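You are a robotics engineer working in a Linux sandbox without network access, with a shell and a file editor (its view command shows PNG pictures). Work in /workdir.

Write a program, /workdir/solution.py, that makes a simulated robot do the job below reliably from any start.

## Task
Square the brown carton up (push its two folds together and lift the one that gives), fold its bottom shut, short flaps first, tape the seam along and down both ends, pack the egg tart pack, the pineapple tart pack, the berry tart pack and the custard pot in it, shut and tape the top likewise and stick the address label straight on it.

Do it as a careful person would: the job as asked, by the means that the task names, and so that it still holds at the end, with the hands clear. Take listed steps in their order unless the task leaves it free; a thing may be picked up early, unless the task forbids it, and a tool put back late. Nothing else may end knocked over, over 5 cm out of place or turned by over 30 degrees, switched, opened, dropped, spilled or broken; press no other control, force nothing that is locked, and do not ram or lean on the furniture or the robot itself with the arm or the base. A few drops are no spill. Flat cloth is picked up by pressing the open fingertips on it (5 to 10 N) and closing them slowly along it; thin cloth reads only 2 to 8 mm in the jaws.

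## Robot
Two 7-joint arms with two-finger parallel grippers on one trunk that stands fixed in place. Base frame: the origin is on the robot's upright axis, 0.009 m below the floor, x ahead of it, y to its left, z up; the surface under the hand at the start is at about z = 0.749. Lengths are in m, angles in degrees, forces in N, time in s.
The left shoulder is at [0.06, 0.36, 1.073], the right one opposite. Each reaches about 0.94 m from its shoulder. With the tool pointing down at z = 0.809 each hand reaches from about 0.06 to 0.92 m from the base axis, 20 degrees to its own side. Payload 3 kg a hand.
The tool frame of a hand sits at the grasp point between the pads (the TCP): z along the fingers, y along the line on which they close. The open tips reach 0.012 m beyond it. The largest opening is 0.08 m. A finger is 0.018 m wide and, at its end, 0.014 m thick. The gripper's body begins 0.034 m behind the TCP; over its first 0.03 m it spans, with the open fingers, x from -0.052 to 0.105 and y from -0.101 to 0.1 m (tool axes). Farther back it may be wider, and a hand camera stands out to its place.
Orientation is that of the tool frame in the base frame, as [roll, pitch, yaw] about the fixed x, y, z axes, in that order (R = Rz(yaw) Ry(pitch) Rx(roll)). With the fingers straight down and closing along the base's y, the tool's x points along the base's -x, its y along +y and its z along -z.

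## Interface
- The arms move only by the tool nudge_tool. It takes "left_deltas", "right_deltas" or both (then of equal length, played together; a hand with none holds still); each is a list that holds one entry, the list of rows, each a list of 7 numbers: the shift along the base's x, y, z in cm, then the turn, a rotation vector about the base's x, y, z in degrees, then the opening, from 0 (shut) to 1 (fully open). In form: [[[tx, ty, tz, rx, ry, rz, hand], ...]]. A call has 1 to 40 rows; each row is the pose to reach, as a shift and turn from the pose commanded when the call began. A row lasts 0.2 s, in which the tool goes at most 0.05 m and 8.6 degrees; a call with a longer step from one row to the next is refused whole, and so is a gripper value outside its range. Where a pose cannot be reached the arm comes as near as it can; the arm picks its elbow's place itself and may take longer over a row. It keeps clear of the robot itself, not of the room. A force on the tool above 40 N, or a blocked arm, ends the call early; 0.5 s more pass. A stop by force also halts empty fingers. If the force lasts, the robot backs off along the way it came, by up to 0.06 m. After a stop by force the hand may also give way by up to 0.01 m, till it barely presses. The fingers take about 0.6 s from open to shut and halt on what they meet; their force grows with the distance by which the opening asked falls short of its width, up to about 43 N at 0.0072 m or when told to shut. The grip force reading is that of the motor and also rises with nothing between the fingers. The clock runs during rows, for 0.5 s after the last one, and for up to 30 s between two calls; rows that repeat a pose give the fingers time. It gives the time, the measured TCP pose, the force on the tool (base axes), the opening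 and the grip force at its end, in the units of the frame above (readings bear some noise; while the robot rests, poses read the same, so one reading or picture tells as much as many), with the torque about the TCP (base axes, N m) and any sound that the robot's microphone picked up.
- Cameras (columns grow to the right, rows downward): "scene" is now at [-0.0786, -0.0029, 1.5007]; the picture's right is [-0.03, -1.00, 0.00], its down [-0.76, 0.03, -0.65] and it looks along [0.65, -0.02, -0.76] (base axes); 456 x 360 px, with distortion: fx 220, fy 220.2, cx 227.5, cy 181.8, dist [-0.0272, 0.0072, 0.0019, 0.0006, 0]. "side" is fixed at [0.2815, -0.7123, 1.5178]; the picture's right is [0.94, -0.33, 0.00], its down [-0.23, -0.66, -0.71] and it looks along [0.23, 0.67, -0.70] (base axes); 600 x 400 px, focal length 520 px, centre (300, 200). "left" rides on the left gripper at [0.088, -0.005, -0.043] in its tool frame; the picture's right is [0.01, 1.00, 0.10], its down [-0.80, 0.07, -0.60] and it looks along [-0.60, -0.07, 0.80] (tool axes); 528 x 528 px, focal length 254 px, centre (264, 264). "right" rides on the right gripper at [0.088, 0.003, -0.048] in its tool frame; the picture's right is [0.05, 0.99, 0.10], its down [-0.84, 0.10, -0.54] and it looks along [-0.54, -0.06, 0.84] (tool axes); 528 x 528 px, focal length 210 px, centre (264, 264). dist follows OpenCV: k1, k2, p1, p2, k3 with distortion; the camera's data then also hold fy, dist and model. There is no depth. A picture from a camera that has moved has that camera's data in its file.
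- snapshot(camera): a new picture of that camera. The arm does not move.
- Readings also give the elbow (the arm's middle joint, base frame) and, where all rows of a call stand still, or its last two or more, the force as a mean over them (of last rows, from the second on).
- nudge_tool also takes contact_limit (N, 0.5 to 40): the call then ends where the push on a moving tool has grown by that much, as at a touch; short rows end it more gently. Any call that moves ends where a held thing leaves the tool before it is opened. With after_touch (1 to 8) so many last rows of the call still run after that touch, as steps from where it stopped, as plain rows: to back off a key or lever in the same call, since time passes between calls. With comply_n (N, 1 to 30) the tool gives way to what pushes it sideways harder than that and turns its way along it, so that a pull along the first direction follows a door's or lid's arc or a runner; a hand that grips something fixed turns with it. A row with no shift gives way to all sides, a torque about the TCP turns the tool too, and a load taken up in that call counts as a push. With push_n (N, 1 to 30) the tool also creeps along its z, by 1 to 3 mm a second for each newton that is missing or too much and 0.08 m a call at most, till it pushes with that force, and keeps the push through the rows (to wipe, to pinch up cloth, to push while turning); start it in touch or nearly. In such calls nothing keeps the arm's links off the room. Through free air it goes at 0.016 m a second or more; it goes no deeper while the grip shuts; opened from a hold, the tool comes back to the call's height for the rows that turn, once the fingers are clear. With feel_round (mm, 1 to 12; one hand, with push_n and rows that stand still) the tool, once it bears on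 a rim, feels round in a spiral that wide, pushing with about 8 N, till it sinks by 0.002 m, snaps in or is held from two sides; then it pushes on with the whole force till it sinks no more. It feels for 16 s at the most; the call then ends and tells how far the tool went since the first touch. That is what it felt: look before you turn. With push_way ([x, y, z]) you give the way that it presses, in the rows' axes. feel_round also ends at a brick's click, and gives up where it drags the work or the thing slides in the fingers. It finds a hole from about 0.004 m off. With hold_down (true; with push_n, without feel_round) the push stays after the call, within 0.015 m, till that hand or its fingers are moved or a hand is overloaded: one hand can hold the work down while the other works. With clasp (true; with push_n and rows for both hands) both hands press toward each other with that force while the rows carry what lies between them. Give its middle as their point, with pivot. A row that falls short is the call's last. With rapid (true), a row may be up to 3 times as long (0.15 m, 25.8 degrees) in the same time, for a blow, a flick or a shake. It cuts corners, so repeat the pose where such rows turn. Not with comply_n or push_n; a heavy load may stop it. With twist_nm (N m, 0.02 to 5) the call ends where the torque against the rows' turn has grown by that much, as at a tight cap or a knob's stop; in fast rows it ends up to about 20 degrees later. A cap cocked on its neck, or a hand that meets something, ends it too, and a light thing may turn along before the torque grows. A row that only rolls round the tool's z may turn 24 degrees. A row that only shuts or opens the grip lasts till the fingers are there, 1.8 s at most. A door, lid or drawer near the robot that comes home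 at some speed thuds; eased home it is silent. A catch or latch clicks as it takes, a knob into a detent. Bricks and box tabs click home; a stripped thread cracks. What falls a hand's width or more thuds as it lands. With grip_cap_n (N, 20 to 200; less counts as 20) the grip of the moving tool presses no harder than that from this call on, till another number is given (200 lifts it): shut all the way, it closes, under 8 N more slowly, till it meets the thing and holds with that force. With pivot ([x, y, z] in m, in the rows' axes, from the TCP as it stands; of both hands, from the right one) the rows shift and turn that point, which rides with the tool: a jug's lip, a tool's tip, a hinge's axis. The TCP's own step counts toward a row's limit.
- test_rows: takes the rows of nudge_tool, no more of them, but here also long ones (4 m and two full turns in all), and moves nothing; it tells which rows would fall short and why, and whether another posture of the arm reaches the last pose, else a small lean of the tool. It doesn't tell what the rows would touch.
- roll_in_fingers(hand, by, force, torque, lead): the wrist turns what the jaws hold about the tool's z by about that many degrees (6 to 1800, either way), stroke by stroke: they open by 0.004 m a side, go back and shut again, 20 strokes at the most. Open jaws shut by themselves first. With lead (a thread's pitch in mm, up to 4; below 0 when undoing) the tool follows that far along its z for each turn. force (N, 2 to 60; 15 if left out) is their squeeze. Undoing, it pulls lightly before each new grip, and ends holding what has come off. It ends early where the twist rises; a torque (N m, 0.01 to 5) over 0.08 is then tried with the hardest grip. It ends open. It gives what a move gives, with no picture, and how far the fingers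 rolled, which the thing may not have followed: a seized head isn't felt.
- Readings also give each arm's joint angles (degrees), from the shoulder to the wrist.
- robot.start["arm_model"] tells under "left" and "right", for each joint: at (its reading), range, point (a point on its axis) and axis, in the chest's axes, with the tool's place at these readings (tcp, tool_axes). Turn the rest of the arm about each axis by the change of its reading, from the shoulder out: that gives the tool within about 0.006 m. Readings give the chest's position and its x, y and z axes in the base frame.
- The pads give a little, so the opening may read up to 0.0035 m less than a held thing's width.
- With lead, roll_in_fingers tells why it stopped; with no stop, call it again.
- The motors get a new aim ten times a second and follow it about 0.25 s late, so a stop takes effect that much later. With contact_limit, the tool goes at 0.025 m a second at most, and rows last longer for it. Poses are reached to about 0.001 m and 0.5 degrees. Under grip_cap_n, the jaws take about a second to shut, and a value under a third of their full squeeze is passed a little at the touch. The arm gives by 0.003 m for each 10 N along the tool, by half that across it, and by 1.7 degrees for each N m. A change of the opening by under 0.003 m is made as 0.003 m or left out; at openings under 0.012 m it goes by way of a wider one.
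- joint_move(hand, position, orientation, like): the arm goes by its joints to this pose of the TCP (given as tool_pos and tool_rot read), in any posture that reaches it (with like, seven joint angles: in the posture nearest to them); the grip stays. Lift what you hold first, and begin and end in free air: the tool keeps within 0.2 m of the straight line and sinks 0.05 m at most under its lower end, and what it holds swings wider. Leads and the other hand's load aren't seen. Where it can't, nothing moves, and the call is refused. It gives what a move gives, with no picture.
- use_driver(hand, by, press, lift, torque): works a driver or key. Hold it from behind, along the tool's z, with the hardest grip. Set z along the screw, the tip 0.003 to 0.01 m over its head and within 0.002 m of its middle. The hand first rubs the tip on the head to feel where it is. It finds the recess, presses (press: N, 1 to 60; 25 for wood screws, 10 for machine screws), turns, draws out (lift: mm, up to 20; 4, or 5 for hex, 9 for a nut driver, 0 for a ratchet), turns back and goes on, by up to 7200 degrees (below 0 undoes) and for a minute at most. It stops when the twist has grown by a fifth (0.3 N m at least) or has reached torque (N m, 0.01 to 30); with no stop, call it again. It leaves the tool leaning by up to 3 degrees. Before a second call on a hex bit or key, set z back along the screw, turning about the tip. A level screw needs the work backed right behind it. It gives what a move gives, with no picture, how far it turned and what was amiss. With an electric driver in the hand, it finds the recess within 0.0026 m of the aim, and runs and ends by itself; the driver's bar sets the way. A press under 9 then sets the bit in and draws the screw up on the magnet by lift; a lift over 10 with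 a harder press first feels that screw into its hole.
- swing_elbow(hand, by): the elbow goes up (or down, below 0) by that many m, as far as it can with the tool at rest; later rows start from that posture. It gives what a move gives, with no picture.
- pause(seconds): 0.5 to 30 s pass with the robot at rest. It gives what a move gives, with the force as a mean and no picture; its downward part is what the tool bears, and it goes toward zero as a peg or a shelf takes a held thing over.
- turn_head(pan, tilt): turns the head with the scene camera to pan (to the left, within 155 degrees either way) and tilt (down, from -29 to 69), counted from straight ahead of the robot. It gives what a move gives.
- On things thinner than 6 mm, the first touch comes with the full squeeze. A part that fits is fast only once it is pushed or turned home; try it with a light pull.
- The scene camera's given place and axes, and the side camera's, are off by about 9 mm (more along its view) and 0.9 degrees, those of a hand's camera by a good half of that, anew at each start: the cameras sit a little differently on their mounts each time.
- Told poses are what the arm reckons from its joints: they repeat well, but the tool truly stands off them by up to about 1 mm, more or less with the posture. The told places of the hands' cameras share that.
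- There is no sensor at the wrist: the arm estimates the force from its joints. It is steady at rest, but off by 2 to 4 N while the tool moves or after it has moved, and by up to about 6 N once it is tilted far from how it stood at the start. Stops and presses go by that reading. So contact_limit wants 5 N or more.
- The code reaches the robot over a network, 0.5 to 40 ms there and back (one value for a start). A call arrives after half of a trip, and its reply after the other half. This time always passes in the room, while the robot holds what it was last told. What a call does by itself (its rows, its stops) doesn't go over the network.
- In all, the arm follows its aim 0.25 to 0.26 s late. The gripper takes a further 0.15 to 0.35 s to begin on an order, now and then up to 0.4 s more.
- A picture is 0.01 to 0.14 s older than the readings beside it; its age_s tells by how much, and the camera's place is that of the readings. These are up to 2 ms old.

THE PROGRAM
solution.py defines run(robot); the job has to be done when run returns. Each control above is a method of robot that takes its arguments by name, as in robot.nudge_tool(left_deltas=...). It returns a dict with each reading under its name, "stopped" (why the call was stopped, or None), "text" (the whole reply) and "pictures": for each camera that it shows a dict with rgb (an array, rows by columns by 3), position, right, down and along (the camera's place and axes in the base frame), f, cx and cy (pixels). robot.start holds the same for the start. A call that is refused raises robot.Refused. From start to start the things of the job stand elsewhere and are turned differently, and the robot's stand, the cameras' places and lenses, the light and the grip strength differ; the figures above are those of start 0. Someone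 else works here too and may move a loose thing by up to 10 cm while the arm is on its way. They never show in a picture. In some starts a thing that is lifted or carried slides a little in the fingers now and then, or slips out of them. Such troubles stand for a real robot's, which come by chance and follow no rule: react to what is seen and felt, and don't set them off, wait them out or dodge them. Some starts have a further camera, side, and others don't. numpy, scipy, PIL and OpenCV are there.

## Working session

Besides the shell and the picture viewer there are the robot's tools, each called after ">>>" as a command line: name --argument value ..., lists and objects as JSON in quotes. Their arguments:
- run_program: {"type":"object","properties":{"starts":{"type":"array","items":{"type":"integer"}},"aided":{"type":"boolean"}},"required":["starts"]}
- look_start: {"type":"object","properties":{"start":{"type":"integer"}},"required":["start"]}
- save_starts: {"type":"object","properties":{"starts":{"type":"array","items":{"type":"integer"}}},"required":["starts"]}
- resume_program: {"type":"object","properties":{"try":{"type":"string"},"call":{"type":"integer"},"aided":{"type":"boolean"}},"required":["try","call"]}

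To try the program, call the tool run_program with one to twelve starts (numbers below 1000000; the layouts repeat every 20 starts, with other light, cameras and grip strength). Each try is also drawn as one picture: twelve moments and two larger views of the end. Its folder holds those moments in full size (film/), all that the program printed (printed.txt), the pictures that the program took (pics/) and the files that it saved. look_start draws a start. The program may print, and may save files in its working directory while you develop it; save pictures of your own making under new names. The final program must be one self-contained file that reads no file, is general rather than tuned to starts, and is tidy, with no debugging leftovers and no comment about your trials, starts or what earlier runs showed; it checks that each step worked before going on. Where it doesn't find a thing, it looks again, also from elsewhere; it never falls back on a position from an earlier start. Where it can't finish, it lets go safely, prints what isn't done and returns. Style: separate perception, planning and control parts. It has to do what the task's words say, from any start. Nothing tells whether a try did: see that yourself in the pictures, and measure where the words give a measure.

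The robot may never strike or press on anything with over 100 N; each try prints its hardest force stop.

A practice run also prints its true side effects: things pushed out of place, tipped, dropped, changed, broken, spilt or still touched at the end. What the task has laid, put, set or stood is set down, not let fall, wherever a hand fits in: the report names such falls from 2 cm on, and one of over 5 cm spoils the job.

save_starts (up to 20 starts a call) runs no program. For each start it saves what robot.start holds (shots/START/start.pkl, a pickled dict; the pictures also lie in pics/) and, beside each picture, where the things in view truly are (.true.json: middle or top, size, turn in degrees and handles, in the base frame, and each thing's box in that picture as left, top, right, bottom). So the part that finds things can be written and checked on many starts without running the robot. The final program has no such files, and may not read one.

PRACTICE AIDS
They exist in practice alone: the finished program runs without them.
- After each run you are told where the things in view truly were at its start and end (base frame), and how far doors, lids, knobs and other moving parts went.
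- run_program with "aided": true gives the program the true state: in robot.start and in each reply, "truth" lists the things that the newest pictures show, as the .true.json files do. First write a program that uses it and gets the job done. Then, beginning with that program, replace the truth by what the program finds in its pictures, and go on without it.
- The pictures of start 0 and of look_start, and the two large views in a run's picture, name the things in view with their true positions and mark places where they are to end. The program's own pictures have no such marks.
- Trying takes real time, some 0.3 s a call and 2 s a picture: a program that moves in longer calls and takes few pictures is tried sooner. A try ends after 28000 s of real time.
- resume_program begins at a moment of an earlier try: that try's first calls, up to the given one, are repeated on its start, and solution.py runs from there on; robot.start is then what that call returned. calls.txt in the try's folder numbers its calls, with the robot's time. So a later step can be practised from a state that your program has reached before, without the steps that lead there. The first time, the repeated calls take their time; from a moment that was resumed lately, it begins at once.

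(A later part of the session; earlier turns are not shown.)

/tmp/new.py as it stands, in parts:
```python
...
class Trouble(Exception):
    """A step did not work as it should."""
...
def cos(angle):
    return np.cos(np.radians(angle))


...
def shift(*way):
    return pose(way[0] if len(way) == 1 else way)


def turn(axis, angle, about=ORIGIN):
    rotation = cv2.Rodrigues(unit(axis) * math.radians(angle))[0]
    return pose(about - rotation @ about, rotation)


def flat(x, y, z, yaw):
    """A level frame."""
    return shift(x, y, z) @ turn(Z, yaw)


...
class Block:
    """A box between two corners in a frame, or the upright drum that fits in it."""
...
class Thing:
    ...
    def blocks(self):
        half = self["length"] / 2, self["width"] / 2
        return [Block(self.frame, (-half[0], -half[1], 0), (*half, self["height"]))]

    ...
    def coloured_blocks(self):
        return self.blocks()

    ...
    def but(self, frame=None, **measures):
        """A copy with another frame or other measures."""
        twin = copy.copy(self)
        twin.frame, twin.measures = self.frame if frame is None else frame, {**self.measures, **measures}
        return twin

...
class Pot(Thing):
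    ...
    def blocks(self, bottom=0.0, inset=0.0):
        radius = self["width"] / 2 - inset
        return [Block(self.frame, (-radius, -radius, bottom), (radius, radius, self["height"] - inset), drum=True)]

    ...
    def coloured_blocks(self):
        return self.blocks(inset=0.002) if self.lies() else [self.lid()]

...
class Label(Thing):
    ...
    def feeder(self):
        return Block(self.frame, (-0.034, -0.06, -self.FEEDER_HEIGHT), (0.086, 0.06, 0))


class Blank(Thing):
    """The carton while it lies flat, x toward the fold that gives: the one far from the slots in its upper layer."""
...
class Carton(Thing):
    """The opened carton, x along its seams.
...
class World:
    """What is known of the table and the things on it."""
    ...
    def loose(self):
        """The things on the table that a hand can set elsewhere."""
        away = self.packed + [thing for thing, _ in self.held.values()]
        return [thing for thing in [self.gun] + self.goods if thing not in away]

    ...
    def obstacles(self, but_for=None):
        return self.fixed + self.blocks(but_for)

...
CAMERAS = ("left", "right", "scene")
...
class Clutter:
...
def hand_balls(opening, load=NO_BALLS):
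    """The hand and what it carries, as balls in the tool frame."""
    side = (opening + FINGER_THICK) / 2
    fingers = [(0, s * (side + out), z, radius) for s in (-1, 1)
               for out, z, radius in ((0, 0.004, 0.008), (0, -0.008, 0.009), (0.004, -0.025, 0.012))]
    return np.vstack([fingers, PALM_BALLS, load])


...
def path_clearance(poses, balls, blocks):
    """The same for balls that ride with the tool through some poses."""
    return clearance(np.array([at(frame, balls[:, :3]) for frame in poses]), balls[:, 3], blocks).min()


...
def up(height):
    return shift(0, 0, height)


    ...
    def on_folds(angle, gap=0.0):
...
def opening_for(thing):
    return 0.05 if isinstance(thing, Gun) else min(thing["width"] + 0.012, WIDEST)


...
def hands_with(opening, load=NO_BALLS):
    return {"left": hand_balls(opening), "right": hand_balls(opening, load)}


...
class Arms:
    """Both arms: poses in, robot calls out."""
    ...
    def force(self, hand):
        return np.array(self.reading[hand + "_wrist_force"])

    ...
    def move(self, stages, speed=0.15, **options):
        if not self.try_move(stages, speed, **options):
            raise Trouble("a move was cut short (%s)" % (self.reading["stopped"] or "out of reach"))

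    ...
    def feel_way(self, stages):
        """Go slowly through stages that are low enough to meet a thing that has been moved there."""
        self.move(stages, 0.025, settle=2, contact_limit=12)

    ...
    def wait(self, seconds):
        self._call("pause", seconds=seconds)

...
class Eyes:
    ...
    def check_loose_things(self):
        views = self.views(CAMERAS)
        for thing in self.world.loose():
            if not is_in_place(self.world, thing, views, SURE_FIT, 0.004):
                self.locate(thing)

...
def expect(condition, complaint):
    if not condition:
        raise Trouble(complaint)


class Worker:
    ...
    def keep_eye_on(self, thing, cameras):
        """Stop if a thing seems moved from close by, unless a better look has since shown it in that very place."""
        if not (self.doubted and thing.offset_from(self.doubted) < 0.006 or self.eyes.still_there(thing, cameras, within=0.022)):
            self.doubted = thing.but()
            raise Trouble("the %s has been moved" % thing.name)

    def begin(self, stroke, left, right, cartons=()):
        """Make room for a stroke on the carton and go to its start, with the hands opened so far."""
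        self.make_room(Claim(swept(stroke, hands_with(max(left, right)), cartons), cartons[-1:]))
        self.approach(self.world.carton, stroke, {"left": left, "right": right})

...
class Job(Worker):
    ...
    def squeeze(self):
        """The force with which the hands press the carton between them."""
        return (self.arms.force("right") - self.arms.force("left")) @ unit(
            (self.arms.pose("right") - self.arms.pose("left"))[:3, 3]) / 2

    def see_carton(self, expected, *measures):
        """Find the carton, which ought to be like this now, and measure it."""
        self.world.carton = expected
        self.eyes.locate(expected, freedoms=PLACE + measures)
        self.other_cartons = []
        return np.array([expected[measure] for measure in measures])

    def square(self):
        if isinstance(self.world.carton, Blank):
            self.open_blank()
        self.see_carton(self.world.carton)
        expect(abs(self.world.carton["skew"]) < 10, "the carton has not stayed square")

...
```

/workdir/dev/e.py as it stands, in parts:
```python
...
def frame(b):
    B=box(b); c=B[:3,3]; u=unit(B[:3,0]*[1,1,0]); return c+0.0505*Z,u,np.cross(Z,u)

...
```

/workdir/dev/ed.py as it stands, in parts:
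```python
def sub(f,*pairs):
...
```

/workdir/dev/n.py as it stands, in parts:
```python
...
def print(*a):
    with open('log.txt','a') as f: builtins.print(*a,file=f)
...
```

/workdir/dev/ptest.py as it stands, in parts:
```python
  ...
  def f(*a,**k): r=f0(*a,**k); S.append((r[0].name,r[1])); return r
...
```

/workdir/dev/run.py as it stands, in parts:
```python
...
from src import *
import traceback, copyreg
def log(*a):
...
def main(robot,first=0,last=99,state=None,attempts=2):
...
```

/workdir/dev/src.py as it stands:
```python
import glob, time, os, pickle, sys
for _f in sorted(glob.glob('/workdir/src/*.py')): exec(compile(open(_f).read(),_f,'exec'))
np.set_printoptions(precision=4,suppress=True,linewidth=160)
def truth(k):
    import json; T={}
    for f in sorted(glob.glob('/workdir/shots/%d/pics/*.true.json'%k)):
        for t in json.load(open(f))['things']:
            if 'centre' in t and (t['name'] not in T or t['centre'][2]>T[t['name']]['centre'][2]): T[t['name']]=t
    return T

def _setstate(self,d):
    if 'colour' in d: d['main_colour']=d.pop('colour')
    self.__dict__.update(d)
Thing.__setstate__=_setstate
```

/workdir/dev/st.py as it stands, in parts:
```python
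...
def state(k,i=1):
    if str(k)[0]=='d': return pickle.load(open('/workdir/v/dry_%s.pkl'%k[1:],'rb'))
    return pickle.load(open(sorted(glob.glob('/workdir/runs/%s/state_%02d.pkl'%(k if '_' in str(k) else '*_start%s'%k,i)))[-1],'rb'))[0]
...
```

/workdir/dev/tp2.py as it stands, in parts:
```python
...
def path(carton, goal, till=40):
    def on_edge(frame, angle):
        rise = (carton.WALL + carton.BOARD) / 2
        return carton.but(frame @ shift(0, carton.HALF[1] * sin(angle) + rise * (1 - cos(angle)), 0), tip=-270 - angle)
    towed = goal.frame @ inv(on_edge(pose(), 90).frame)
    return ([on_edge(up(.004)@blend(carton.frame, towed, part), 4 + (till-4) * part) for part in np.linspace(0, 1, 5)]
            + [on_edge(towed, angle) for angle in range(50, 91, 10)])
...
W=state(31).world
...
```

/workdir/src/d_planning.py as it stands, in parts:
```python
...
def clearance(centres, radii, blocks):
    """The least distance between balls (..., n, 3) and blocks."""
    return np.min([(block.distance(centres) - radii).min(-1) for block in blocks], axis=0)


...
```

```bash
cd /workdir; sed -n 120,300p src/c_perception.py
```

```text
def colour_share(views, colour, points):
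    """For each point, in which part of the views that could show it it has this colour."""
    shown, coloured = 0.0, 0.0
    for view in views:
        pixels = view.project(points)
        shown, coloured = shown + pick(~view.covered, pixels), coloured + pick(view.mask(colour), pixels)
    return coloured / np.maximum(shown, (len(views) + 3) / 4)


def guess(thing, rest, views, places):
    """Up to three copies of a thing that rests so, placed and turned so that its colour shows all over it and not beside it."""
    def some(points, count):
        return points[np.random.default_rng(0).permutation(len(points))[:count]]

    def share(points, yaw=0):
        return colour_share(views, thing.colour(), places[:, None] + at(turn(Z, yaw), points)).mean(1)

    first_yaw, thing = yaw_of(thing.frame), thing.but(rest)
    blocks, period = thing.coloured_blocks(), 180 if thing.lies() else thing.period
    within = some(np.vstack([block.points(block.half.max() / 2, 0.004) for block in blocks]), 60)
    corners = np.vstack([block.corners() for block in blocks])
    low, high = corners.min(0), corners.max(0)
    around = Block(pose(), low - (0.02, 0.02, 0), (*high[:2] + 0.02, low[2])).points(0.02)
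    around = some(around[Block(pose(), low, high).distance(around) > 0.015], 30)
    middle = within[np.argsort(norm(within[:, :2], axis=1))[:8]]
    places = places[np.argsort(0.6 * share(around[:8]) - share(middle))[:1000]]
    yaws = first_yaw + wrap(np.arange(0, period, 15), period)
    scores = np.array([share(within, yaw) - 0.6 * share(around, yaw) for yaw in yaws])
    for _ in range(3):
        if scores.max() > 0.2:
            i, j = np.unravel_index(scores.argmax(), scores.shape)
            yield thing.but(flat(*places[j], yaws[i]) @ rest)
            scores[np.ix_(abs(wrap(yaws - yaws[i], period)) < 40, norm(places - places[j], axis=1) < 0.04)] = 0


def outline(view, blocks, others):
    """Points along the outline that blocks show, as mixes of their corners, and the outward normals there."""
    corners = [block.corners() for block in blocks]
    pixels, one = view.project(np.vstack(corners)), np.eye(sum(map(len, corners)))
    ahead = (np.vstack(corners) - view.frame[:3, 3]) @ view.frame[:3, 2] > 0.02
    mixes, normals = [one[:0]], [pixels[:0]]
    for numbers in np.split(np.arange(len(one)), np.cumsum([len(part) for part in corners])[:-1]):
        ring = numbers[cv2.convexHull(np.float32(pixels[numbers]), returnPoints=False)[:, 0]]
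        for i, j in zip(ring, np.roll(ring, -1)):
            way = pixels[j] - pixels[i]
            count = min(round(norm(way) / 4), 40)
            if count and ahead[i] and ahead[j]:
                part = (np.arange(count)[:, None] + 0.5) / count
                mixes.append(one[i] * (1 - part) + one[j] * part)
                normals.append(np.tile(unit((way[1], -way[0])), (count, 1)))
    mixes, normals = np.vstack(mixes), np.vstack(normals)
    points = mixes @ np.vstack(corners)
    spots = view.project(points)
    shape = cv2.morphologyEx(np.uint8(view.silhouette(blocks)), cv2.MORPH_CLOSE, np.ones((5, 5))) > 0
    free = pick(~(shape | view.covered), spots + 3 * normals) & pick(~view.covered, spots - 3 * normals)
    for block in others:
        free &= ~block.hides(view.frame[:3, 3], points)
    return mixes[free], normals[free]


def find_edges(view, colour, spots, normals, reach):
    """How many pixels along each normal the colour ends; NaN where it doesn't within reach."""
    steps = np.arange(-reach - 3, reach + 4)
    lines = np.float32(spots[:, None] + steps[:, None] * normals[:, None])
    ending = ndimage.correlate1d(np.float32(pick(view.mask(colour), lines)), (1, 1, 1, 0, -1, -1, -1), axis=1)
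    colours = cv2.remap(view.smooth, lines, None, cv2.INTER_LINEAR, borderMode=cv2.BORDER_REPLICATE)
    contrast = norm(np.gradient(colours, axis=1), axis=2)
    score = ((ending >= 2) * contrast * (1 - 0.5 * abs(steps) / reach))[:, 3:-3]
    best = score.argmax(1) + 3
    before, peak, after = (contrast[np.arange(len(spots)), best + k] for k in (-1, 0, 1))
    fraction = ((after - before) / np.maximum(4 * peak - 2 * before - 2 * after, 1e-6)).clip(-1, 1)
    return np.where(score.max(1) > 0, steps[best] + fraction, np.nan)


def fit(thing, views, freedoms, others=(), reaches=(0.025, 0.015, 0.008, 0.004, 0.004)):
    """A copy of the thing whose outline lies on the pictures' edges, and the part of the outline that does."""
    def corners_of(twin):
        return np.vstack([block.corners() for block in twin.coloured_blocks()])

    nearest = [min(map(view.distance, thing.coloured_blocks())) for view in views]
    for reach in reaches:
        blocks, corners = thing.coloured_blocks(), corners_of(thing)
        variants = np.array([corners_of(thing.varied(name, 1)) for name in freedoms])
        slopes, gaps = [np.zeros((0, len(freedoms)))], [np.zeros(0)]
        for view, near in zip(views, nearest):
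            mixes, normals = outline(view, blocks, others)
            if len(mixes):
                spots = view.project(mixes @ corners)
                gaps.append(find_edges(view, thing.colour(), spots, normals, max(2, round(reach * view.lens[0, 0] / near))))
                slopes.append(((view.project(mixes @ variants) - spots) * normals).sum(2).T)
        slopes, gaps, change = np.vstack(slopes), np.nan_to_num(np.hstack(gaps), nan=1e4), np.zeros(len(freedoms))
        for scale in np.geomspace(reach * 400, reach * 150, 6):
            weighted = slopes.T / (1 + ((gaps - slopes @ change) / scale) ** 2) * (gaps < 1e3)
            change = np.linalg.solve(weighted @ slopes + 0.05 * np.eye(len(freedoms)), weighted @ gaps)
        for name, steps in zip(freedoms, change):
            thing = thing.varied(name, steps)
    return thing, (abs(gaps - slopes @ change) < 2).sum() / (len(gaps) + 4)


def find_table(views, height):
    """The table, as a block whose x axis points away from the robot."""
    green = ndimage.binary_opening(colour_share(views, "table", TABLE_GRID + height * Z) > 0.45)
    if not green.any():
        raise Trouble("the table is not to be seen")
    parts = ndimage.label(ndimage.binary_dilation(green, iterations=5))[0] * green
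    cells = TABLE_GRID[parts == np.bincount(parts[green]).argmax()]
    frame = turn(Z, wrap(cv2.minAreaRect(np.float32(cells[:, :2]))[2], 90))
    cells = at(inv(frame), cells)
    return Block(frame, cells.min(0), cells.max(0) + height * Z)


def before_leaflet(spots, stacks):
    """Which points of upright stacks lie before and above the leaning board on which most of the spots lie."""
    if len(spots) < 30:
        return False
    first, second, third = spots[np.random.default_rng(0).integers(len(spots), size=(3, 300))]
    normals = np.cross(second - first, third - first)
    on_plane = abs(((spots[:, None] - first) * normals).sum(2)) < 0.004 * norm(normals, axis=1)
    spots = spots[on_plane[:, on_plane.sum(0).argmax()]]
    normal = np.linalg.svd(spots - spots.mean(0), full_matrices=False)[2][2]
    to_board = inv(aim(spots.mean(0), normal * normal[2], Z))
    _, across, before = np.moveaxis(at(to_board, stacks), -1, 0)
    low, high = np.percentile(at(to_board, spots)[:, 1], (1, 99))
    return (len(spots) > 25) & (across > low - 0.07) & (across < high + 0.07) & (before > 0.01) & (before[:, :1] < 0.015)


class Clutter:
    """Whatever stands on the table without being part of the job.

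    Space counts as taken unless a picture shows the table, the leaflet or a known thing through it.
    """
    LAYERS = 30

    def __init__(self, views, spots, table, known):
        def showing(masks, points):
            return np.sum([pick(mask, view.project(points)) for view, mask in zip(views, masks)], axis=0)

        self.origin = TABLE_GRID[0, 0] + 2 * table.half[2] * Z
        cells = TABLE_GRID + self.origin[2] * Z
        green = [ndimage.binary_opening(view.mask("table in any light") & ~view.covered) for view in views]
        shapes = [view.silhouette(known) for view in views]
        unknown = [~(shape | view.covered) for view, shape in zip(views, shapes)]
        bare = (showing(green, cells) > 0) | (showing(unknown, cells) < 2)
        under = np.min([block.distance(TABLE_GRID + block.frame[2, 3] * Z) for block in known], axis=0) < 0.018
        doubtful = ndimage.binary_opening((table.distance(cells - 0.1 * Z) < -0.01) & ~bare & ~under, np.ones((3, 3)))
        stacks = cells[doubtful][:, None] + np.arange(self.LAYERS)[:, None] * CELL * Z
        raised = spots[(spots[:, 2] > self.origin[2] + 0.02) & (table.distance(spots - 0.35 * Z) < 0)]
        raised = raised[np.min([block.distance(raised) for block in known], axis=0) > 0.015]
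        empty = (showing(green, stacks).cumsum(1) + showing(shapes, stacks) > 0) | before_leaflet(raised, stacks)
        taken = np.zeros(bare.shape + (self.LAYERS + 14,), bool)
        taken[doubtful, :self.LAYERS] = np.maximum.accumulate(~empty[:, ::-1], axis=1)[:, ::-1]
        taken[-1] = True
        self.field = (ndimage.distance_transform_edt(~taken) - 0.5) * CELL

    def distance(self, points):
        return ndimage.map_coordinates(self.field, np.moveaxis(points - self.origin, -1, 0) / CELL, order=1, mode="nearest")


def right_way_round(thing, views):
    """Of a thing and its copy turned half round, the blank with dark lines at its slots or the pot with blue at its lid."""
    def contrast(twin):
        lines = [pick(view.hsv[..., 2] * ~view.covered, view.project(at(twin.frame, twin.SLOTS))) for view in views]
        return ((np.median(lines, axis=1) - np.min(lines, axis=1)) * np.all(lines, axis=1)).sum()

    def blueness(twin):
        return sum(pick(view.smooth[..., 2] - view.smooth[..., :2].max(2), view.project(twin.lid().corners())).clip(0).sum()
                   for view in views)

    if not (isinstance(thing, Blank) or thing.lies()):
        return thing
    turned = thing.but(turn(Z, 180, thing.coloured_blocks()[-1].frame[:3, 3]) @ thing.frame)
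    return max(thing, turned, key=blueness if thing.lies() else contrast)


def is_in_place(world, thing, views, least_fit=FAINT_FIT, within=0.01):
    """Whether pictures show a thing where it is known to be."""
    shifts = (0,) if isinstance(thing, (Pot, Gun)) else (-50, 50, -25, 25, 0)
    fits = [fit(thing.varied("x", steps), views, PLACE, world.hiding(thing), (0.012, 0.008, 0.004)) for steps in shifts]
    twin, score = max(fits, key=lambda found: found[1])
```

```bash
cd /workdir; sed -n 300,366p src/c_perception.py; ls runs/093_start52004 runs/093_start52004/pics | tail -60; cat runs/093_start52004/printed.txt | head -30; sed -n 50,90p runs/093_start52004/calls.txt | cut -c1-260
```

```text
    twin, score = max(fits, key=lambda found: found[1])
    return score > least_fit and twin.offset_from(thing) < within


def fits_best(world, thing, rivals, views):
    """Whether no other form of a thing agrees clearly better with the pictures."""
    own, *others = (fit(form, views, PLACE, world.hiding(thing), (0.004,))[1] for form in (thing, *rivals))
    return own > max(others) - 0.04


def taped_length(views, face, length):
    """How much of a face's x axis, up to a length, shows tape: of a fuller colour than the card beside it, or glaring."""
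    def paleness(view, sideways):
        spots = [[(along, side, 0) for side in sideways] for along in np.arange(0.001, length, 0.002)]
        return 1.01 - np.median(pick(view.hsv[..., 1], view.project(at(face, spots))), axis=1)

    taped = [abs(paleness(view, (-0.012, 0, 0.012)) / paleness(view, (-0.055, -0.04, 0.04, 0.055)) - 1) > 0.2
             for view in views if unit(view.frame[:3, 3] - face[:3, 3]) @ face[:3, 2] > 0.3]
    return length * np.any(taped, axis=0).mean()


def recognise(world, thing, views, freedoms=PLACE, anywhere=False):
    """Update a thing from pictures, seeking it where it was or anywhere on the table. Gives the fit, 0 if it is poor."""
    starts, freedoms, others = [thing], freedoms + thing.unsettled(), world.hiding(thing)
    if anywhere:
        level = world.height + (thing.FEEDER_HEIGHT if thing is world.label else 0)
        places = TABLE_GRID[world.table.distance(TABLE_GRID + 0.5 * Z) < 0.03] + level * Z
        if isinstance(thing, Pot):
            places = places[world.goods[0].blocks()[0].distance(places) > 0.015]    # its body is coloured like that pack
        starts += [twin for rest in thing.rests() for twin in guess(thing, rest, views, places)]
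    twin, score = max((fit(start, views, freedoms, others) for start in starts), key=lambda found: found[1])
    if score < GOOD_FIT:
        return 0
    thing.become(right_way_round(twin, views) if anywhere else twin)
    return score


def take_stock(world, views, spots):
    """Fill in the world from pictures of the whole table. Gives the names of the things that they don't show."""
    world.table = find_table(views, world.height)
    known_size = [world.gun, world.label, world.carton]
    missing = [thing.name for thing in known_size if not recognise(world, thing, views, PLACE + ("z",), anywhere=True)]
    if missing:
        return missing
    levels = np.array([thing.frame[2, 3] for thing in known_size]) - (0, Label.FEEDER_HEIGHT, 0)
    world.height = np.median(levels)
    for thing in world.goods:
        if not recognise(world, thing, views, PLACE + tuple(thing.measures), anywhere=True):
            missing.append(thing.name)
    if missing:
        return missing
    packs = world.goods[:3]
    width, length, height = np.median([(*sorted((pack["width"], pack["length"])), pack["height"]) for pack in packs], axis=0)
    for pack in packs:
        pack.become(pack.but(width=width, length=length, height=height))
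        if not recognise(world, pack, views, anywhere=True):
            return [pack.name]
    for thing, level in zip(known_size, levels):
        thing.frame = shift(0, 0, world.height - level) @ thing.frame
        recognise(world, thing, views)
    table = world.table = find_table(views, world.height)
    feeder = world.feeder = world.label.feeder()
    side_table = Block(table.frame, table.half * (-1, 1, -1) + 0.02 * Y, table.half + (0, 0.6, 0.06))
    world.fixed = [table, side_table, feeder, Clutter(views, spots, table, world.blocks() + world.label.blocks() + [feeder])]
    return []


009_left.json
009_left.png
013_left.json
013_left.png
016_left.json
016_left.png
020_left.json
020_left.png
023_left.json
023_left.png
027_left.json
027_left.png
032_right.json
032_right.png
035_right.json
035_right.png
039_right.json
039_right.png
042_right.json
042_right.png
046_right.json
046_right.png
049_right.json
049_right.png
061_left.json
061_left.png
062_right.json
062_right.png
063_scene.json
063_scene.png
067_left.json
067_left.png
068_right.json
068_right.png
069_scene.json
069_scene.png
089_right.json
089_right.png
090_left.json
090_left.png
091_scene.json
091_scene.png
096_right.json
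096_right.png
097_scene.json
097_scene.png
099_left.json
099_left.png
100_right.json
100_right.png
101_scene.json
101_scene.png
106_right.json
106_right.png
110_right.json
110_right.png
113_right.json
113_right.png
124_right.json
124_right.png
Trouble: a move was cut short (stopped in row 2 (right hand): the force on the tool passed its limit at 40 N (the readings are from after the stop); the commanded pose is now the measured one).
Trouble: the arm was stopped (stopped (right hand): the force on the tool passed its limit at 64 N (the readings are from after the stop); the commanded pose is now the measured one).
Trouble: the arm was stopped (stopped (right hand): the force on the tool passed its limit at 55 N (the readings are from after the stop); the commanded pose is now the measured one).
Trouble: the work is out of the arms' reach.
Not done: square the carton up; bring the carton between the arms; turn the carton bottom up; fold the short flaps at the bottom; fold the long flaps at the bottom; tape the bottom; lay the carton on its side; stand the carton up; spread the top flaps; pack item 1 of 4; pack item 2 of 4; pack item 3 of 4; pack item 4 of 4; fold the short flaps at the top; fold the long flaps at the top; tape the top; turn the carton for the label; stick the label on.
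50 95.1 s pause
51 95.1 s snapshot
52 95.1 s snapshot
53 95.1 s snapshot
54 100.0 s nudge_tool
55 101.0 s pause
56 101.0 s snapshot
57 101.0 s snapshot
58 101.0 s snapshot
59 102.6 s nudge_tool
60 107.5 s nudge_tool
61 113.0 s nudge_tool
62 114.2 s nudge_tool
63 115.7 s pause
64 117.4 s nudge_tool
65 118.5 s joint_move
66 120.0 s pause
67 121.2 s joint_move
68 122.7 s pause
69 125.2 s joint_move
70 127.4 s joint_move
71 129.5 s joint_move
72 130.8 s nudge_tool
73 131.8 s pause
74 131.8 s snapshot
75 131.9 s snapshot
76 131.9 s snapshot
77 136.0 s joint_move
78 137.9 s joint_move
79 138.9 s pause
80 138.9 s snapshot
81 138.9 s snapshot
82 140.8 s pause
83 140.8 s snapshot
84 140.8 s snapshot
85 140.8 s snapshot
86 142.6 s nudge_tool
87 144.7 s joint_move
88 146.7 s joint_move
89 147.7 s pause
90 147.7 s snapshot
```

```bash
cd /workdir; cat dev/ed.py; cat dev/dr; dev/lg 090_start4444 1 3 200; grep -n "def swept" -A22 src/*.py | cut -d- -f3-; grep -n "def setting_down" -A10 src/*.py | cut -d- -f3-; grep -n "def room_in" -A6 src/*.py | cut -d- -f3-
```

```text
def sub(f,*pairs):
    import glob
    p=f if '/' in f else glob.glob('/workdir/src/%s*.py'%f)[0]; s=open(p).read()
    for a,b in zip(pairs[::2],pairs[1::2]):
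        if '...»' in a:
            x,y=a.split('...»'); i=s.index(x); j=s.index(y,i+len(x)); s=s[:i]+b+s[j:]
        else:
            assert s.count(a)==1,(s.count(a),a); s=s.replace(a,b)
    open(p,'w').write(s)
#!/bin/bash
# dev/dr starts... : offline dry runs, 2 at a time
cd /workdir/dev; export OMP_NUM_THREADS=1 OPENBLAS_NUM_THREADS=1; printf "%s\n" "$@" | xargs -P2 -n1 python3 dryrun.py 2>&1 | tail -40 | cut -c1-700
== 1 square the carton up @42 t49 (95s)
 still#53 flat cart 0.69 off 4 err 0.7,-0.6,0.4 
 .54 feel_way([near][:-1]) L[-1,0,0] w50.0 R[0,0,1] w50.0 
 still#58 flat cart 0.61 off 5 err 0.7,-0.6,0.4 
 .59 near][-1: L[0,0,0] w50.0 R[0,0,2] w50.0 
 .60 lift L[0,5,0] w50.0 R[1,-6,0] w50.0 lw30 
 .61 raise L[0,7,1] w50.0 R[-1,-4,19] w50.0 lw108 
 .62 make way][:1 L[-1,1,0] w50.0 lw101 
 .63 make way][1: L[-1,1,0] w50.0 lw100 
 .64 bend R[3,-1,2] w50.0 lw125 
 .65 touch(*[bend home],limit=10) R[2,-2,2] w50.0 lw135 !{'stopped': 'row 13 (right hand): touch'}
 .66 wait(5) L[-2,1,0] w50.0 R[2,-2,3] w50.0 lw135 
 .67 leave R[3,-2,-2] w50.0 
 see#75 carton rls 0.86 moved 23 err 0.6,-0.6,-0.1 
== 2 bring the carton between the arms @75 t138 (195s)
 still#81 berry tar 0.95 off 0 err 0.9,0.2,0.1 
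 .82 feel_way([near]) R[0,-1,-1] w70.0 
 still#84 berry tar 0.96 off 1 err 0.9,0.2,0.1 
 .85 expect(not touch(*[down],limit=10 R[0,-1,0] w70.0 
 still#87 berry tar 0.87 off 0 err 0.9,0.2,0.1 
 .88 grip({hand: thing[width] - SQUEEZE R[0,-1,0] w57.0g10 
 .89 leave R[1,-1,0] w54.6 !{'stopped': 'row 5 (right hand): the held thing left the tool'}
!! Trouble: a move was cut short (stopped in row 5 (right hand): the held thing left the tool; the commanded pose is now the measured one). 
 .91 withdraw(hand) R[0,0,0] w54.6 
 .94 world.carton = eyes.locate(world.c L[-1,0,0] w80.1 R[0,0,0] w79.8 
 see#98 carton rls 0.88 moved 9 err 1.0,-1.8,0.1 
 still#107 berry tar 0.95 off 3 err 3.2,-0.1,0.1 
 .108 feel_way([near]) R[0,-1,0] w71.1 
 still#110 berry tar 0.96 off 3 err 3.2,-0.1,0.1 
 .111 expect(not touch(*[down],limit=10 R[0,0,1] w71.1 
 still#113 berry tar 0.84 off 3 err 3.2,-0.1,0.1 
 .114 grip({hand: thing[width] - SQUEEZE R[0,0,1] w57.0g8 
 .115 leave R[1,0,0] w57.0g9 
 .116 reach(whole()) L[-2,0,1] w80.1 R[-2,-1,2] w54.2 !{'stopped': 'stopped (right hand): the held thing left the tool','heard': 'thud','stopped (right hand)': 'the held thing left the tool; the comma
!! Trouble: the arm was stopped (stopped (right hand): the held thing left the tool; the commanded pose is now the measured one). 
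 .120 world.carton = eyes.locate(world.c L[-1,0,1] w80.1 R[-1,-1,1] w80.1 
 see#124 carton rls 0.89 moved 0 err 0.8,-0.9,0.2 
 see#134 berry tar lrs 0.13 moved 0 err 78.8,-52.3,-31.9 ! FAILED
 see#134 berry tar lrs 0.13 0.67 0.67 0.31 moved 121 err 0.6,-0.3,-0.2 
 still#141 carton 0.90 off 1 err 0.8,-0.9,0.2 
 .142 feel_way([near]) L[0,0,0] w59.8 R[2,-2,1] w59.2 
 .143 squeeze L[-1,5,0] w59.8 R[0,-5,0] w59.2 
 .144 squeeze L[-1,9,0] w59.8 R[1,-10,0] w59.2 
 .145 squeeze L[-1,14,1] w59.8 R[1,-13,-1] w59.2 
 .146 carry],0.1,turning=25) L[-4,10,2] w59.8 R[2,-12,0] w59.2 lw85 
 .147 touch(*[lower],limit=10) L[-4,12,2] w59.8 R[4,-11,4] w59.2 
 .148 leave L[0,0,1] w59.8 R[1,-1,1] w59.2 
 see#155 carton rls 0.90 moved 1 err 0.5,-0.4,0.2 
== 3 turn the carton bottom up @155 t248 (328s)
 still#162 tape gun 0.82 off 1 err -0.8,-0.6,-0.7 
 .163 feel_way([near]) R[-1,-2,0] w50.0 
 still#165 tape gun 0.50 off 1 err -0.8,-0.6,-0.7 
 .166 expect(not touch(*[down],limit=10 R[0,-1,0] w50.0 
 still#168 tape gun 0.41 off 2 err -0.8,-0.6,-0.7 
 .169 grip({hand: 0},grip_cap_n=200) R[-1,0,0] w22.0g31 
 .170 leave R[0,0,-5] w22.0g31 
 .174 feel_way([near]) R[-1,0,-4] w22.0g31 
 .175 touch(*[down]) R[-1,0,-4] w22.0g31 !{'stopped': 'row 11 (right hand): touch'}
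 .176 grip({hand: opening}) R[0,0,-1] w50.0 
 .177 leave]) R[-1,0,-2] w50.0 
 see#179 tape gun r 0.79 moved 2 err -0.3,-0.4,-0.4 
 still#187 carton 0.85 off 1 err 0.5,-0.4,0.2 
 .188 feel_way([near]) L[0,2,1] w39.9 R[-1,1,-6] w39.9 
 .189 squeeze L[-2,7,2] w39.9 R[1,-4,-5] w40.3g1 
 .190 squeeze L[-3,8,3] w39.9 R[1,-6,-5] w40.3g1 
 .191 squeeze L[-4,11,4] w39.9 R[1,-8,-5] w40.3 
 .192 squeeze L[-5,14,5] w39.9 R[3,-12,-6] w40.3g1 
 .193 carry],0.1,turning=25) L[-5,14,0] w39.9 R[5,-10,-6] w39.9 
 .194 touch(*[lower],limit=10) L[-7,13,9] w39.9 R[6,-12,-4] w39.9 
 .195 leave L[0,2,0] w39.9 R[-1,2,-6] w39.9 
 see#204 carton rls 0.78 moved 2 err 1.0,0.1,0.1 
src/e_ways.py:10:def swept(stroke, tool_balls, cartons=()):
    """The space near the table that the hands pass through and that these cartons take, as balls."""
    space = np.vstack([carry_balls(frame, np.vstack([tool_balls[hand], WRIST_BALLS]))
                       for hand, poses in subdivide(whole(stroke), 0.015, 8).items() for frame in poses]
                      + [carton.balls() for carton in cartons])
    return space[space[:, 2] - space[:, 3] < 1.03]


def room_in(space, blocks):
    return clearance(space[:, :3], space[:, 3], blocks) if len(space) else math.inf


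def stretch_to(places):
    """How far places lie, seen from above, from the nearer shoulder."""
    return np.min([norm((places - shoulder)[:, :2], axis=1) for shoulder in SHOULDER.values()], axis=0)


class Claim:
    """The space that coming work takes: balls that it sweeps, and the carton wherever it comes to stand."""

    def __init__(self, balls=NO_BALLS, cartons=()):
        self.balls, self.blocks = balls, [block for carton in cartons for block in carton.blocks()]

src/e_strokes.py:239:def setting_down(hand, tool):
    """Down to a pose and up again."""
    over, near = up(0.09) @ tool, up(0.025) @ tool
    return {"near": solo(hand, [over, near]), "down": solo(hand, [tool]), "leave": solo(hand, [over])}


def packing(carton, hand, thing, grip, end, floor, camera_side):
    """Lower a thing onto a floor in the carton; at an end (-1 or 1), push it there, where the hand doesn't fit."""
    def inside(s, height, tilt):
        return (carton.frame @ shift(s, -0.003 * camera_side, height) @ turn(Y, -tilt)
                @ tips(ORIGIN, -Z * cos(PACKING_LEAN) + camera_side * Y * sin(PACKING_LEAN), camera_side * Y))
src/e_ways.py:18:def room_in(space, blocks):
    return clearance(space[:, :3], space[:, 3], blocks) if len(space) else math.inf


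def stretch_to(places):
    """How far places lie, seen from above, from the nearer shoulder."""
    return np.min([norm((places - shoulder)[:, :2], axis=1) for shoulder in SHOULDER.values()], axis=0)
```

```bash
cd /workdir/dev; cat > /tmp/e1.py <<'EOF'
from ed import sub
sub('b_',
'''    def coloured_blocks(self):
        return self.blocks(0.006)
''','''    def coloured_blocks(self):
        return self.blocks(0.006)

    def flattened(self):
        return self, 2

    def opened(self, angle):
        """The tube that it is once it has been squared up and its short walls have sprung back to an angle."""
        way = 1 if self.frame[1, 0] < 0 else -1
        return Carton().but(self.frame @ flat(0.063 + 0.08 * cos(angle), 0, 0, 90 - 90 * way), skew=way * (90 - angle))
''',
'''    def bent(self, end, **angles):''','''    def flattened(self):
        """The blank from which squaring up leads to the lying tube, and the angle at which it does."""
        angle = 90 - abs(self["skew"])
        return Blank().but(self.frame @ turn(Z, 180 * (self["skew"] < 0)) @ shift(0.08 * (cos(angle) - 1), 0, 0)), angle

    def bent(self, end, **angles):''',
'''        self.packed, self.held = [], {}    # held: {hand: (thing, the tool's pose in the thing's frame)}
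''','''        self.packed, self.held = [], {}    # held: {hand: (thing, the tool's pose in the thing's frame)}
        self.doubtful = []                 # how else the carton may lie until it has been seen again
''',
'''        things = self.loose() + [self.carton] if self.table else []''',
'''        things = self.loose() + [self.carton] + self.doubtful if self.table else []''',
'''    def hiding(self, thing):''','''    def taken_space(self):
        """Where nothing can be set down: the obstacles on the table, and under the label where it juts out."""
        back, _, top = self.feeder.half
        return self.obstacles()[1:] + [Block(self.feeder.frame, (-back - 0.025, -0.04, -top), (0, 0.04, top))]

    def hiding(self, thing):''')
sub('e_s',
'''def squaring(blank, press=0.005):
    """One hand bears against the -x fold; the other lifts the +x fold and bends the creases past square."""''',
'''def squaring(blank, start, press=0.005):
    """One hand bears against the -x fold; the other lifts the +x fold from an angle and bends the creases past square."""''',
'on_folds(2, 0.015)','on_folds(start, 0.015)',
'''"lift": [on_folds(angle) for''','''"lift": [on_folds(max(angle, start)) for''',
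'''"raise": [on_folds(angle) for''','''"raise": [on_folds(max(angle, start)) for''')
sub('e_w','''clearance(*balls, world.obstacles(thing)[1:])
        unwanted''','''clearance(*balls, world.taken_space())
        unwanted''')
sub('g_',
'''hands_with(opening_for(thing))), world.obstacles()[1:]) > 0.002''','''hands_with(opening_for(thing))), world.taken_space()) > 0.002''',
'''        arms.wait(1)
        for hand, (thing, _) in''','''        arms.wait(1)
        world.doubtful = self.other_cartons
        for hand, (thing, _) in''',
'''            self.other_cartons = []
            self.eyes.check_loose_things()''','''            self.other_cartons, world.doubtful = [], []
            self.eyes.check_loose_things()''',
'''    def square(self):...»        slack, unloaded = self.squeeze(), arms.force(lifter)[2]''',
'''    def square(self):
        blank, angle = self.world.carton.flattened()
        if angle <= 80:
            self.open_blank(blank, angle)
        self.see_carton(self.world.carton)
        expect(abs(self.world.carton["skew"]) < 10, "the carton has not stayed square")

    def open_blank(self, blank, start):
        arms, carton = self.arms, self.world.carton
        stroke, tube = squaring(blank, start), blank.opened(90)
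        _, lifter = stroke["near"][0]
        self.begin(stroke, 0.05, 0.05, [tube])
        arms.feel_way(stroke["near"][:-1])
        self.keep_eye_on(carton, CAMERAS)
        arms.move(stroke["near"][-1:], 0.04, settle=2)
        self.other_cartons = [carton]
''',
'''        arms.move(stroke["raise"], 0.05, settle=2)
''','''        self.other_cartons = [blank.opened(angle) for angle in (15, 35, 55, 75, 90)]
        arms.move(stroke["raise"], 0.05, settle=2)
''',
'squaring(blank, press)','squaring(blank, start, press)',
'arms.move(stroke["make way"][:1], 0.05)','arms.move(stroke["make way"][:1], 0.012)')
EOF
PYTHONPATH=. python3 /tmp/e1.py; grep -n "squaring(" ../src/*.py *.py | head; grep -n "def plan_route" -A42 ../src/d_planning.py; grep -n "def plan_stroke" -B32 -A28 ../src/d_planning.py; cat dryrun.py; cat st.py
```

```text
../src/e_strokes.py:36:def squaring(blank, start, press=0.005):
../src/g_job.py:186:        stroke, tube = squaring(blank, start), blank.opened(90)
../src/g_job.py:202:                stroke = squaring(blank, start, press)
200:def plan_route(hand, start, goal, tool_balls, other_arm, blocks, caution):
201-    """Postures that lead from start to goal in straight joint moves, or None.
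202-
203-    They keep margins from the things, the columns and the other arm; only close to its ends a route may be as tight
204-    as these are. A caution under 1 lessens the margins.
205-    """
206-    def room(joints):
207-        body = body_balls(hand, joints, tool_balls)
208-        return np.column_stack([clearance(*body, blocks + ROBOT_BLOCKS), column_gap(*body), gap_between(body, other_arm)])
209-
210-    def free(joints):
211-        tight = [room_there - 0.003 + 0.001 * caution ** 2 * abs(joints - end).max(1, keepdims=True)
212-                 for end, room_there in zip(ends, room_at_ends)]
213-        return (room(joints) >= np.minimum(np.minimum(*tight), caution * np.array([0.035, 0.035, 0.1]))).all(1)
214-
215-    def leg_is_free(i, j):
216-        return free(np.linspace(nodes[i], nodes[j], int(abs(nodes[i] - nodes[j]).max() / 2.5) + 2)).all()
217-
218-    ends = np.array([start, goal])
219-    room_at_ends, nodes = room(ends), ends
220-    if leg_is_free(0, 1):
221-        return [goal]
222-    raised = [follow(hand, end[None], [shift(0, 0, 0.04 * k) @ tool_pose(hand, end) for k in range(1, 7)])[0][0, 1::2]
223-              for end in ends]
224-    random = np.random.default_rng(0)
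225-    mixes = random.dirichlet((1, 1, 0.7), 90) @ [start, goal, PARKED] + random.normal(0, 18, (90, 7))
226-    extra = np.clip(np.vstack(raised + [PARKED, mixes]), JOINT_LOW + 6, JOINT_HIGH - 6)
227-    nodes = np.vstack([ends, extra[free(extra) & (extra[:, 3] > 45)]])
228-    lengths = norm((nodes[:, None] - nodes) * (1, 1, 1, 1, 0.6, 0.6, 0.4), axis=2) + 20
229-    checked = set()
230-    while True:
231-        total, previous = dijkstra(lengths, indices=1, return_predecessors=True)
232-        if math.isinf(total[0]):
233-            return None
234-        way = [0]
235-        while way[-1] != 1:
236-            way.append(previous[way[-1]])
237-        for i, j in zip(way, way[1:]):
238-            if (i, j) not in checked and not leg_is_free(i, j):
239-                lengths[i, j] = lengths[j, i] = 0
240-                break
241-            checked.add((i, j))
242-        else:
142-    for shoulder in SHOULDER.values():
143-        way = centres - shoulder
144-        way[..., 2] = np.maximum(way[..., 2], 0)
145-        gaps.append((norm(way, axis=-1) - radii - 0.11).min(-1))
146-    return np.minimum(*gaps)
147-
148-
149-def shortfall(value, wanted):
150-    """0 where a margin is as large as wanted, 1 where it is used up, and growing from there."""
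151-    return np.maximum(1 - value / wanted, 0) ** 2
152-
153-
154-def rate_postures(hand, poses, now, tool_balls, blocks):
155-    """Postures to start a stroke in, best first: their tracks and costs (under 1 is feasible)."""
156-    starts = postures(hand, poses[0])
157-    if len(starts) < 30:
158-        starts = postures(hand, poses[0], 0.7)
159-    if not len(starts):
160-        return np.zeros((0, len(poses), 7)), np.zeros(0)
161-    tracks, miss = follow(hand, starts, poses)
162-    margins = np.minimum(tracks - JOINT_LOW, JOINT_HIGH - tracks)
163-    margins[..., 3] = np.minimum(tracks[..., 3] - 35, 2 * (JOINT_HIGH[3] - tracks[..., 3]))
164-    centres, radii = body_balls(hand, tracks, tool_balls)
165-    links = clearance(centres[..., :ARM_LINKS, :], radii[:ARM_LINKS], blocks + ROBOT_BLOCKS).min(1)
166-    jerk = abs(np.diff(tracks, axis=1, prepend=tracks[:, :1])).max((1, 2))
167-    risks = (0.8 * shortfall(margins.min((1, 2)) - 4, 22), shortfall(links, 0.05), miss * 500, shortfall(45 - jerk, 25),
168-             shortfall(column_gap(centres, radii).min(1), 0.05), 0.6 * shortfall(abs(tracks[..., 5]).min(1), 40))
169-    costs = norm(risks, axis=0) + 0.0005 * abs(tracks[..., 1:3]).max(1).sum(1) + 0.0003 * abs(starts - now).sum(1)
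170-    order = np.argsort(costs)
171-    return tracks[order], costs[order]
172-
173-
174:def plan_stroke(stages, joints, tool_balls, blocks, alone=False):
175-    """The best postures to follow stages from, and the cost. A hand that they don't name is parked."""
176-    rows = subdivide(stages, 0.04, 10)
177-    rated = {hand: rate_postures(hand, rows[hand], joints[hand], tool_balls[hand], blocks) for hand in rows}
178-    if not all(len(costs) for _, costs in rated.values()):
179-        return None, math.inf
180-    if alone:
181-        return {hand: rated[hand][0][0, 0] for hand in rows}, max(rated[hand][1][0] for hand in rows)
182-    options = {}
183-    for hand in HANDS:
184-        tracks, costs = rated.get(hand, (PARKED[None, None], np.zeros(1)))
185-        count = max(1, int((costs < costs[0] + 0.7).sum()))
186-        picks = np.unique((np.linspace(0, 1, 16) ** 2 * (count - 1)).astype(int))
187-        options[hand] = [(tracks[i, 0], costs[i], body_balls(hand, tracks[i], tool_balls[hand])) for i in picks]
188-    best = None, math.inf
189-    for left, right in itertools.product(options["left"], options["right"]):
190-        cost = norm([left[1], right[1], shortfall(gap_between(left[2], right[2]).min() + 0.015, 0.08)], 4)
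191-        if cost < best[1]:
192-            best = {hand: start for hand, start in zip(HANDS, (left[0], right[0])) if hand in rows}, cost
193-    return best
194-
195-
196-def arms_gap(joints, tool_balls):
197-    return gap_between(*(body_balls(hand, joints[hand], tool_balls[hand]) for hand in HANDS))
198-
199-
200-def plan_route(hand, start, goal, tool_balls, other_arm, blocks, caution):
201-    """Postures that lead from start to goal in straight joint moves, or None.
202-
"""offline whole-job planning test from saved states: dryrun.py run_dir[:first] ..."""
from src import *
import src, traceback
V=os.environ.get('V')
class Fake:
    class Refused(Exception): pass
    def __init__(s,job): s.job=job; a=job.arms; s.q=a.joints(); s.cmd=dict(a.aim); s.w={h:a.width(h) for h in HANDS}; s.t=0; s.notes=[]
    def where(s):
        fr=[f for f in traceback.extract_stack() if 'g_job' in f.filename][-1]; return fr.name+':'+fr.line.replace('arms.','').replace('stroke','').replace('self.','').replace('"','')[:22]
    def read(s):
        r={'stopped':None,'heard':'rip, '*9+'snap'*('[stage]' in s.where() or 'cut' in s.where())}; w=s.where()
        for h in HANDS:
            r[h+'_tool_pos']=s.cmd[h][:3,3]; r[h+'_tool_rot']=Rotation.from_matrix(s.cmd[h][:3,:3]).as_euler('xyz',degrees=True)
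            r[h+'_joint angles']=s.q[h]; r[h+'_gripper_width']=s.w[h]; r[h+'_grip_force']=9; r[h+'_wrist_force']=20*unit((s.cmd[h]-s.cmd[OTHER[h]])[:3,3])*('squeeze' in w or '[carry' in w or '[lower' in w)
        return r
    def check(s,h,Q,travel):
        W=s.job.world; C,R=body_balls(h,Q,hand_balls(s.w[h],W.load(h))); w=s.where()
        obs=[('fixed%d'%i,[b]) for i,b in enumerate(W.fixed) if (i or travel) and not (i==2 and 'peel' in w)]+[(t.name[:3],t.blocks()) for t in W.loose()+[W.carton]*(travel or 'take' in w or 'set_down' in w) if not (('take' in w or 'set_down' in w) and t is s.job.cur)]
        for n,B in obs:
            c=clearance(C,R,B).min()
            if c<-.001: s.notes.append('%s-%s%.0f@%s'%(h[0],n,1000*c,w))
    def nudge_tool(s,**a):
        for h in HANDS:
            if h+'_deltas' in a:
                rows=np.array(a[h+'_deltas'][0]); P=[pose(s.cmd[h][:3,3]+r[:3]/100,Rotation.from_rotvec(r[3:6],degrees=True).as_matrix()@s.cmd[h][:3,:3]) for r in rows]
                Q,miss=follow(h,s.q[h][None],P); Q=Q[0]; m=np.minimum(Q-JOINT_LOW,JOINT_HIGH-Q).min()
                if miss[0]>.002 or m<2: s.notes.append('%s-reach%.0f,%.0f@%s'%(h[0],1000*miss[0],m,s.where()))
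                s.q[h],s.cmd[h],s.w[h]=Q[-1],P[-1],rows[-1,6]*WIDEST; W=s.job.world
                for t in W.loose()+[t for t,_ in W.held.values() if t is not W.label]:
                    if s.job.hand_with(t)==h or min(b.distance(P[-1][:3,3]) for b in t.blocks())<0: s.w[h]=max(s.w[h],t['width'])
                s.check(h,Q,False)
        s.t+=.2*len(rows)+.5; return s.read()
    def joint_move(s,hand,like,**a):
        s.check(hand,np.linspace(s.q[hand],like,20),True); s.q[hand]=np.array(like); s.cmd[hand]=tool_pose(hand,s.q[hand]); s.t+=2; return s.read()
    def pause(s,seconds): s.t+=seconds; return s.read()
Eyes.views=lambda s,c:[]; Eyes.still_there=lambda *a,**k:True; src.recognise=lambda *a,**k:True
src.fits_best=lambda *a:True; src.taped_length=lambda v,f,l:l
for n in ('measure_hold',): setattr(Eyes,n,lambda *a,**k:False)
t0_,s0_=Worker.take,Worker.set_down
def take(s,t,*a,**k): s.cur=t; return t0_(s,t,*a,**k)
def set_down(s,t,f,*a,**k): s.cur=t; s.arms.robot.notes.append('>'+t.name[:3]); return s0_(s,t,f,*a,**k)
Worker.take,Worker.set_down=take,set_down
def dry(name,first=1):
    old,_,T=pickle.load(open('/workdir/runs/%s/state_%02d.pkl'%(name,first),'rb')); t0=time.time()
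    class R: start=old.arms.reading
    job=Job(R); 
    for k,v in vars(job.world).items(): vars(old.world).setdefault(k,v)
    vars(job).update(vars(old)); job.arms.robot=F=Fake(job); job.cur=None; out=name
    if first==1 and not os.environ.get('KEEP'): 
        job.eyes.survey=lambda:0; job.survey(); del job.eyes.survey; out+=' W%s L%s%.0f'%((1000*at(inv(WORK_PLACE),job.work_place[:3,3])[:2]).round(),(1000*at(inv(job.work_place),job.lying_place[:3,3])[:2]).round(),yaw_of(job.lying_place))+" T%.0f,%.0f"%(1000*apart(job.tipping_place,job.lying_place)[0],yaw_of(job.tipping_place))
    for i,(n,step) in enumerate(job.steps()+[('clear',job.clear_up)]):
        if i>=first:
            t1=time.time()
            try: step()
            except Trouble as e: F.notes.append('TROUBLE %s <%s>'%(e,' '.join(f.name for f in traceback.extract_tb(e.__traceback__)[1:]))); i=-i
            if time.time()-t1>12: F.notes.append('%ds'%(time.time()-t1))
            if F.notes: out+=' |%d '%abs(i)+' '.join(dict.fromkeys(F.notes)); F.notes=[]
            if i<0: break
    print(out,'t%d (%ds)'%(F.t,time.time()-t0),flush=True); job.arms.robot=None; pickle.dump(job,open('/workdir/v/dry_%s.pkl'%name.split('start')[1],'wb'))
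if __name__=='__main__':
    for a in sys.argv[1:]:
        a=a.split(':'); dry(a[0] if '_' in a[0] else sorted(glob.glob('/workdir/runs/*_start%s/state_01.pkl'%a[0]))[-1].split('/')[-2],*map(int,a[1:]))
from ptest import *
def state(k,i=1):
    if str(k)[0]=='d': return pickle.load(open('/workdir/v/dry_%s.pkl'%k[1:],'rb'))
    return pickle.load(open(sorted(glob.glob('/workdir/runs/%s/state_%02d.pkl'%(k if '_' in str(k) else '*_start%s'%k,i)))[-1],'rb'))[0]
def mkviews(D):
    V=[]
    for d in D['views']:
        v=View.__new__(View); vars(v).update(d); v.frame=v.told; v.masks={}; V.append(v)
        if 'corr' in D: v.correct(*D['corr'][v.camera])
    return V
def survey(k):
    D=pickle.load(open(sorted(glob.glob('/workdir/runs/*_start%s/survey_*.pkl'%k))[-1],'rb')); V=mkviews(D); M,spots=calibrate(V)
    for c in CAMERAS:
        W=white_balance([v for v in V if v.camera==c]); [v.correct(M[c],W) for v in V if v.camera==c]
    return V,spots,D['T']
def why(stages,balls,obs,now=AT_REST):
    g,c=plan_stroke(stages,now,balls,obs); out='%.2f'%c
    if g:
        rows=subdivide(stages,.04,10); B={}
        for h in g:
            Q,miss=follow(h,g[h][None],rows[h]); Q=Q[0]; m=np.minimum(Q-JOINT_LOW,JOINT_HIGH-Q); m[:,3]=np.minimum(Q[:,3]-35,2*(JOINT_HIGH[3]-Q[:,3])); i,j=np.unravel_index(m.argmin(),m.shape); B[h]=C,R=body_balls(h,Q,balls[h])
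            out+=' %s[j%d=%.0f@%d/%d link%.0f col%.0f miss%.0f]'%(h[0],j+1,Q[i,j],i,len(Q),1000*clearance(C[:,:12],R[:12],obs+ROBOT_BLOCKS).min(),1000*column_gap(C,R).min(),1000*miss[0])
        if len(B)>1: gp=gap_between(*B.values()); out+=' gap%.0f@%d'%(1000*gp.min(),gp.argmin())
    return out
```

```bash
cd /workdir; sed -i 's/^import traceback, copyreg$/import traceback, copyreg\nWorld.doubtful=[]/' dev/run.py; cat > dev/inject.py <<'EOF'
import run as dev
from run import *
def arm(*marks):
    """raise a Trouble before the job line that contains each mark, in turn"""
    marks=list(marks); m0=Arms.try_move
    def try_move(self,*a,**k):
        fr=[f for f in traceback.extract_stack() if 'g_job' in f.filename]
        if marks and fr and marks[0] in fr[-1].line: raise Trouble('injected before '+marks.pop(0))
        return m0(self,*a,**k)
    Arms.try_move=try_move
EOF
cat > solution.py <<'EOF'
import sys; sys.path.insert(0,'/workdir/dev')
import run as dev, inject
def run(robot):
    inject.arm('"make way"][:1]'); dev.main(robot,1,1,'090_start4444',4)
EOF
cd dev; python3 -c "import inject"; cat > /tmp/t.py <<'EOF'
from st import *
World.doubtful=[]
J=state('090_start4444'); W=J.world; b=W.carton; s=squaring(b,2); W.doubtful=[b.opened(a) for a in (15,35,55,75,90)]
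for n in ('raise','bend','bend home','leave'):
    for st in s[n]:
        print(n,{h:[round(1000*path_clearance([up(.01*k)@p@up(-.06*k)],hand_balls(.05),W.obstacles())) for k in (0,1,2)] for h,p in st.items()})
EOF
PYTHONPATH=. python3 /tmp/t.py
```

```text
Traceback (most recent call last):
  File "/tmp/t.py", line 1, in <module>
    from st import *
  File "/workdir/dev/st.py", line 1, in <module>
    from ptest import *
  File "/workdir/dev/ptest.py", line 1, in <module>
    from src import *
  File "/workdir/dev/src.py", line 2, in <module>
    for _f in sorted(glob.glob('/workdir/src/*.py')): exec(compile(open(_f).read(),_f,'exec'))
                                                      ~~~~^^^^^^^^^^^^^^^^^^^^^^^^^^^^^^^^^^^^
  File "/workdir/src/a_geometry.py", line 11, in <module>
    import cv2
ModuleNotFoundError: No module named 'cv2'
```

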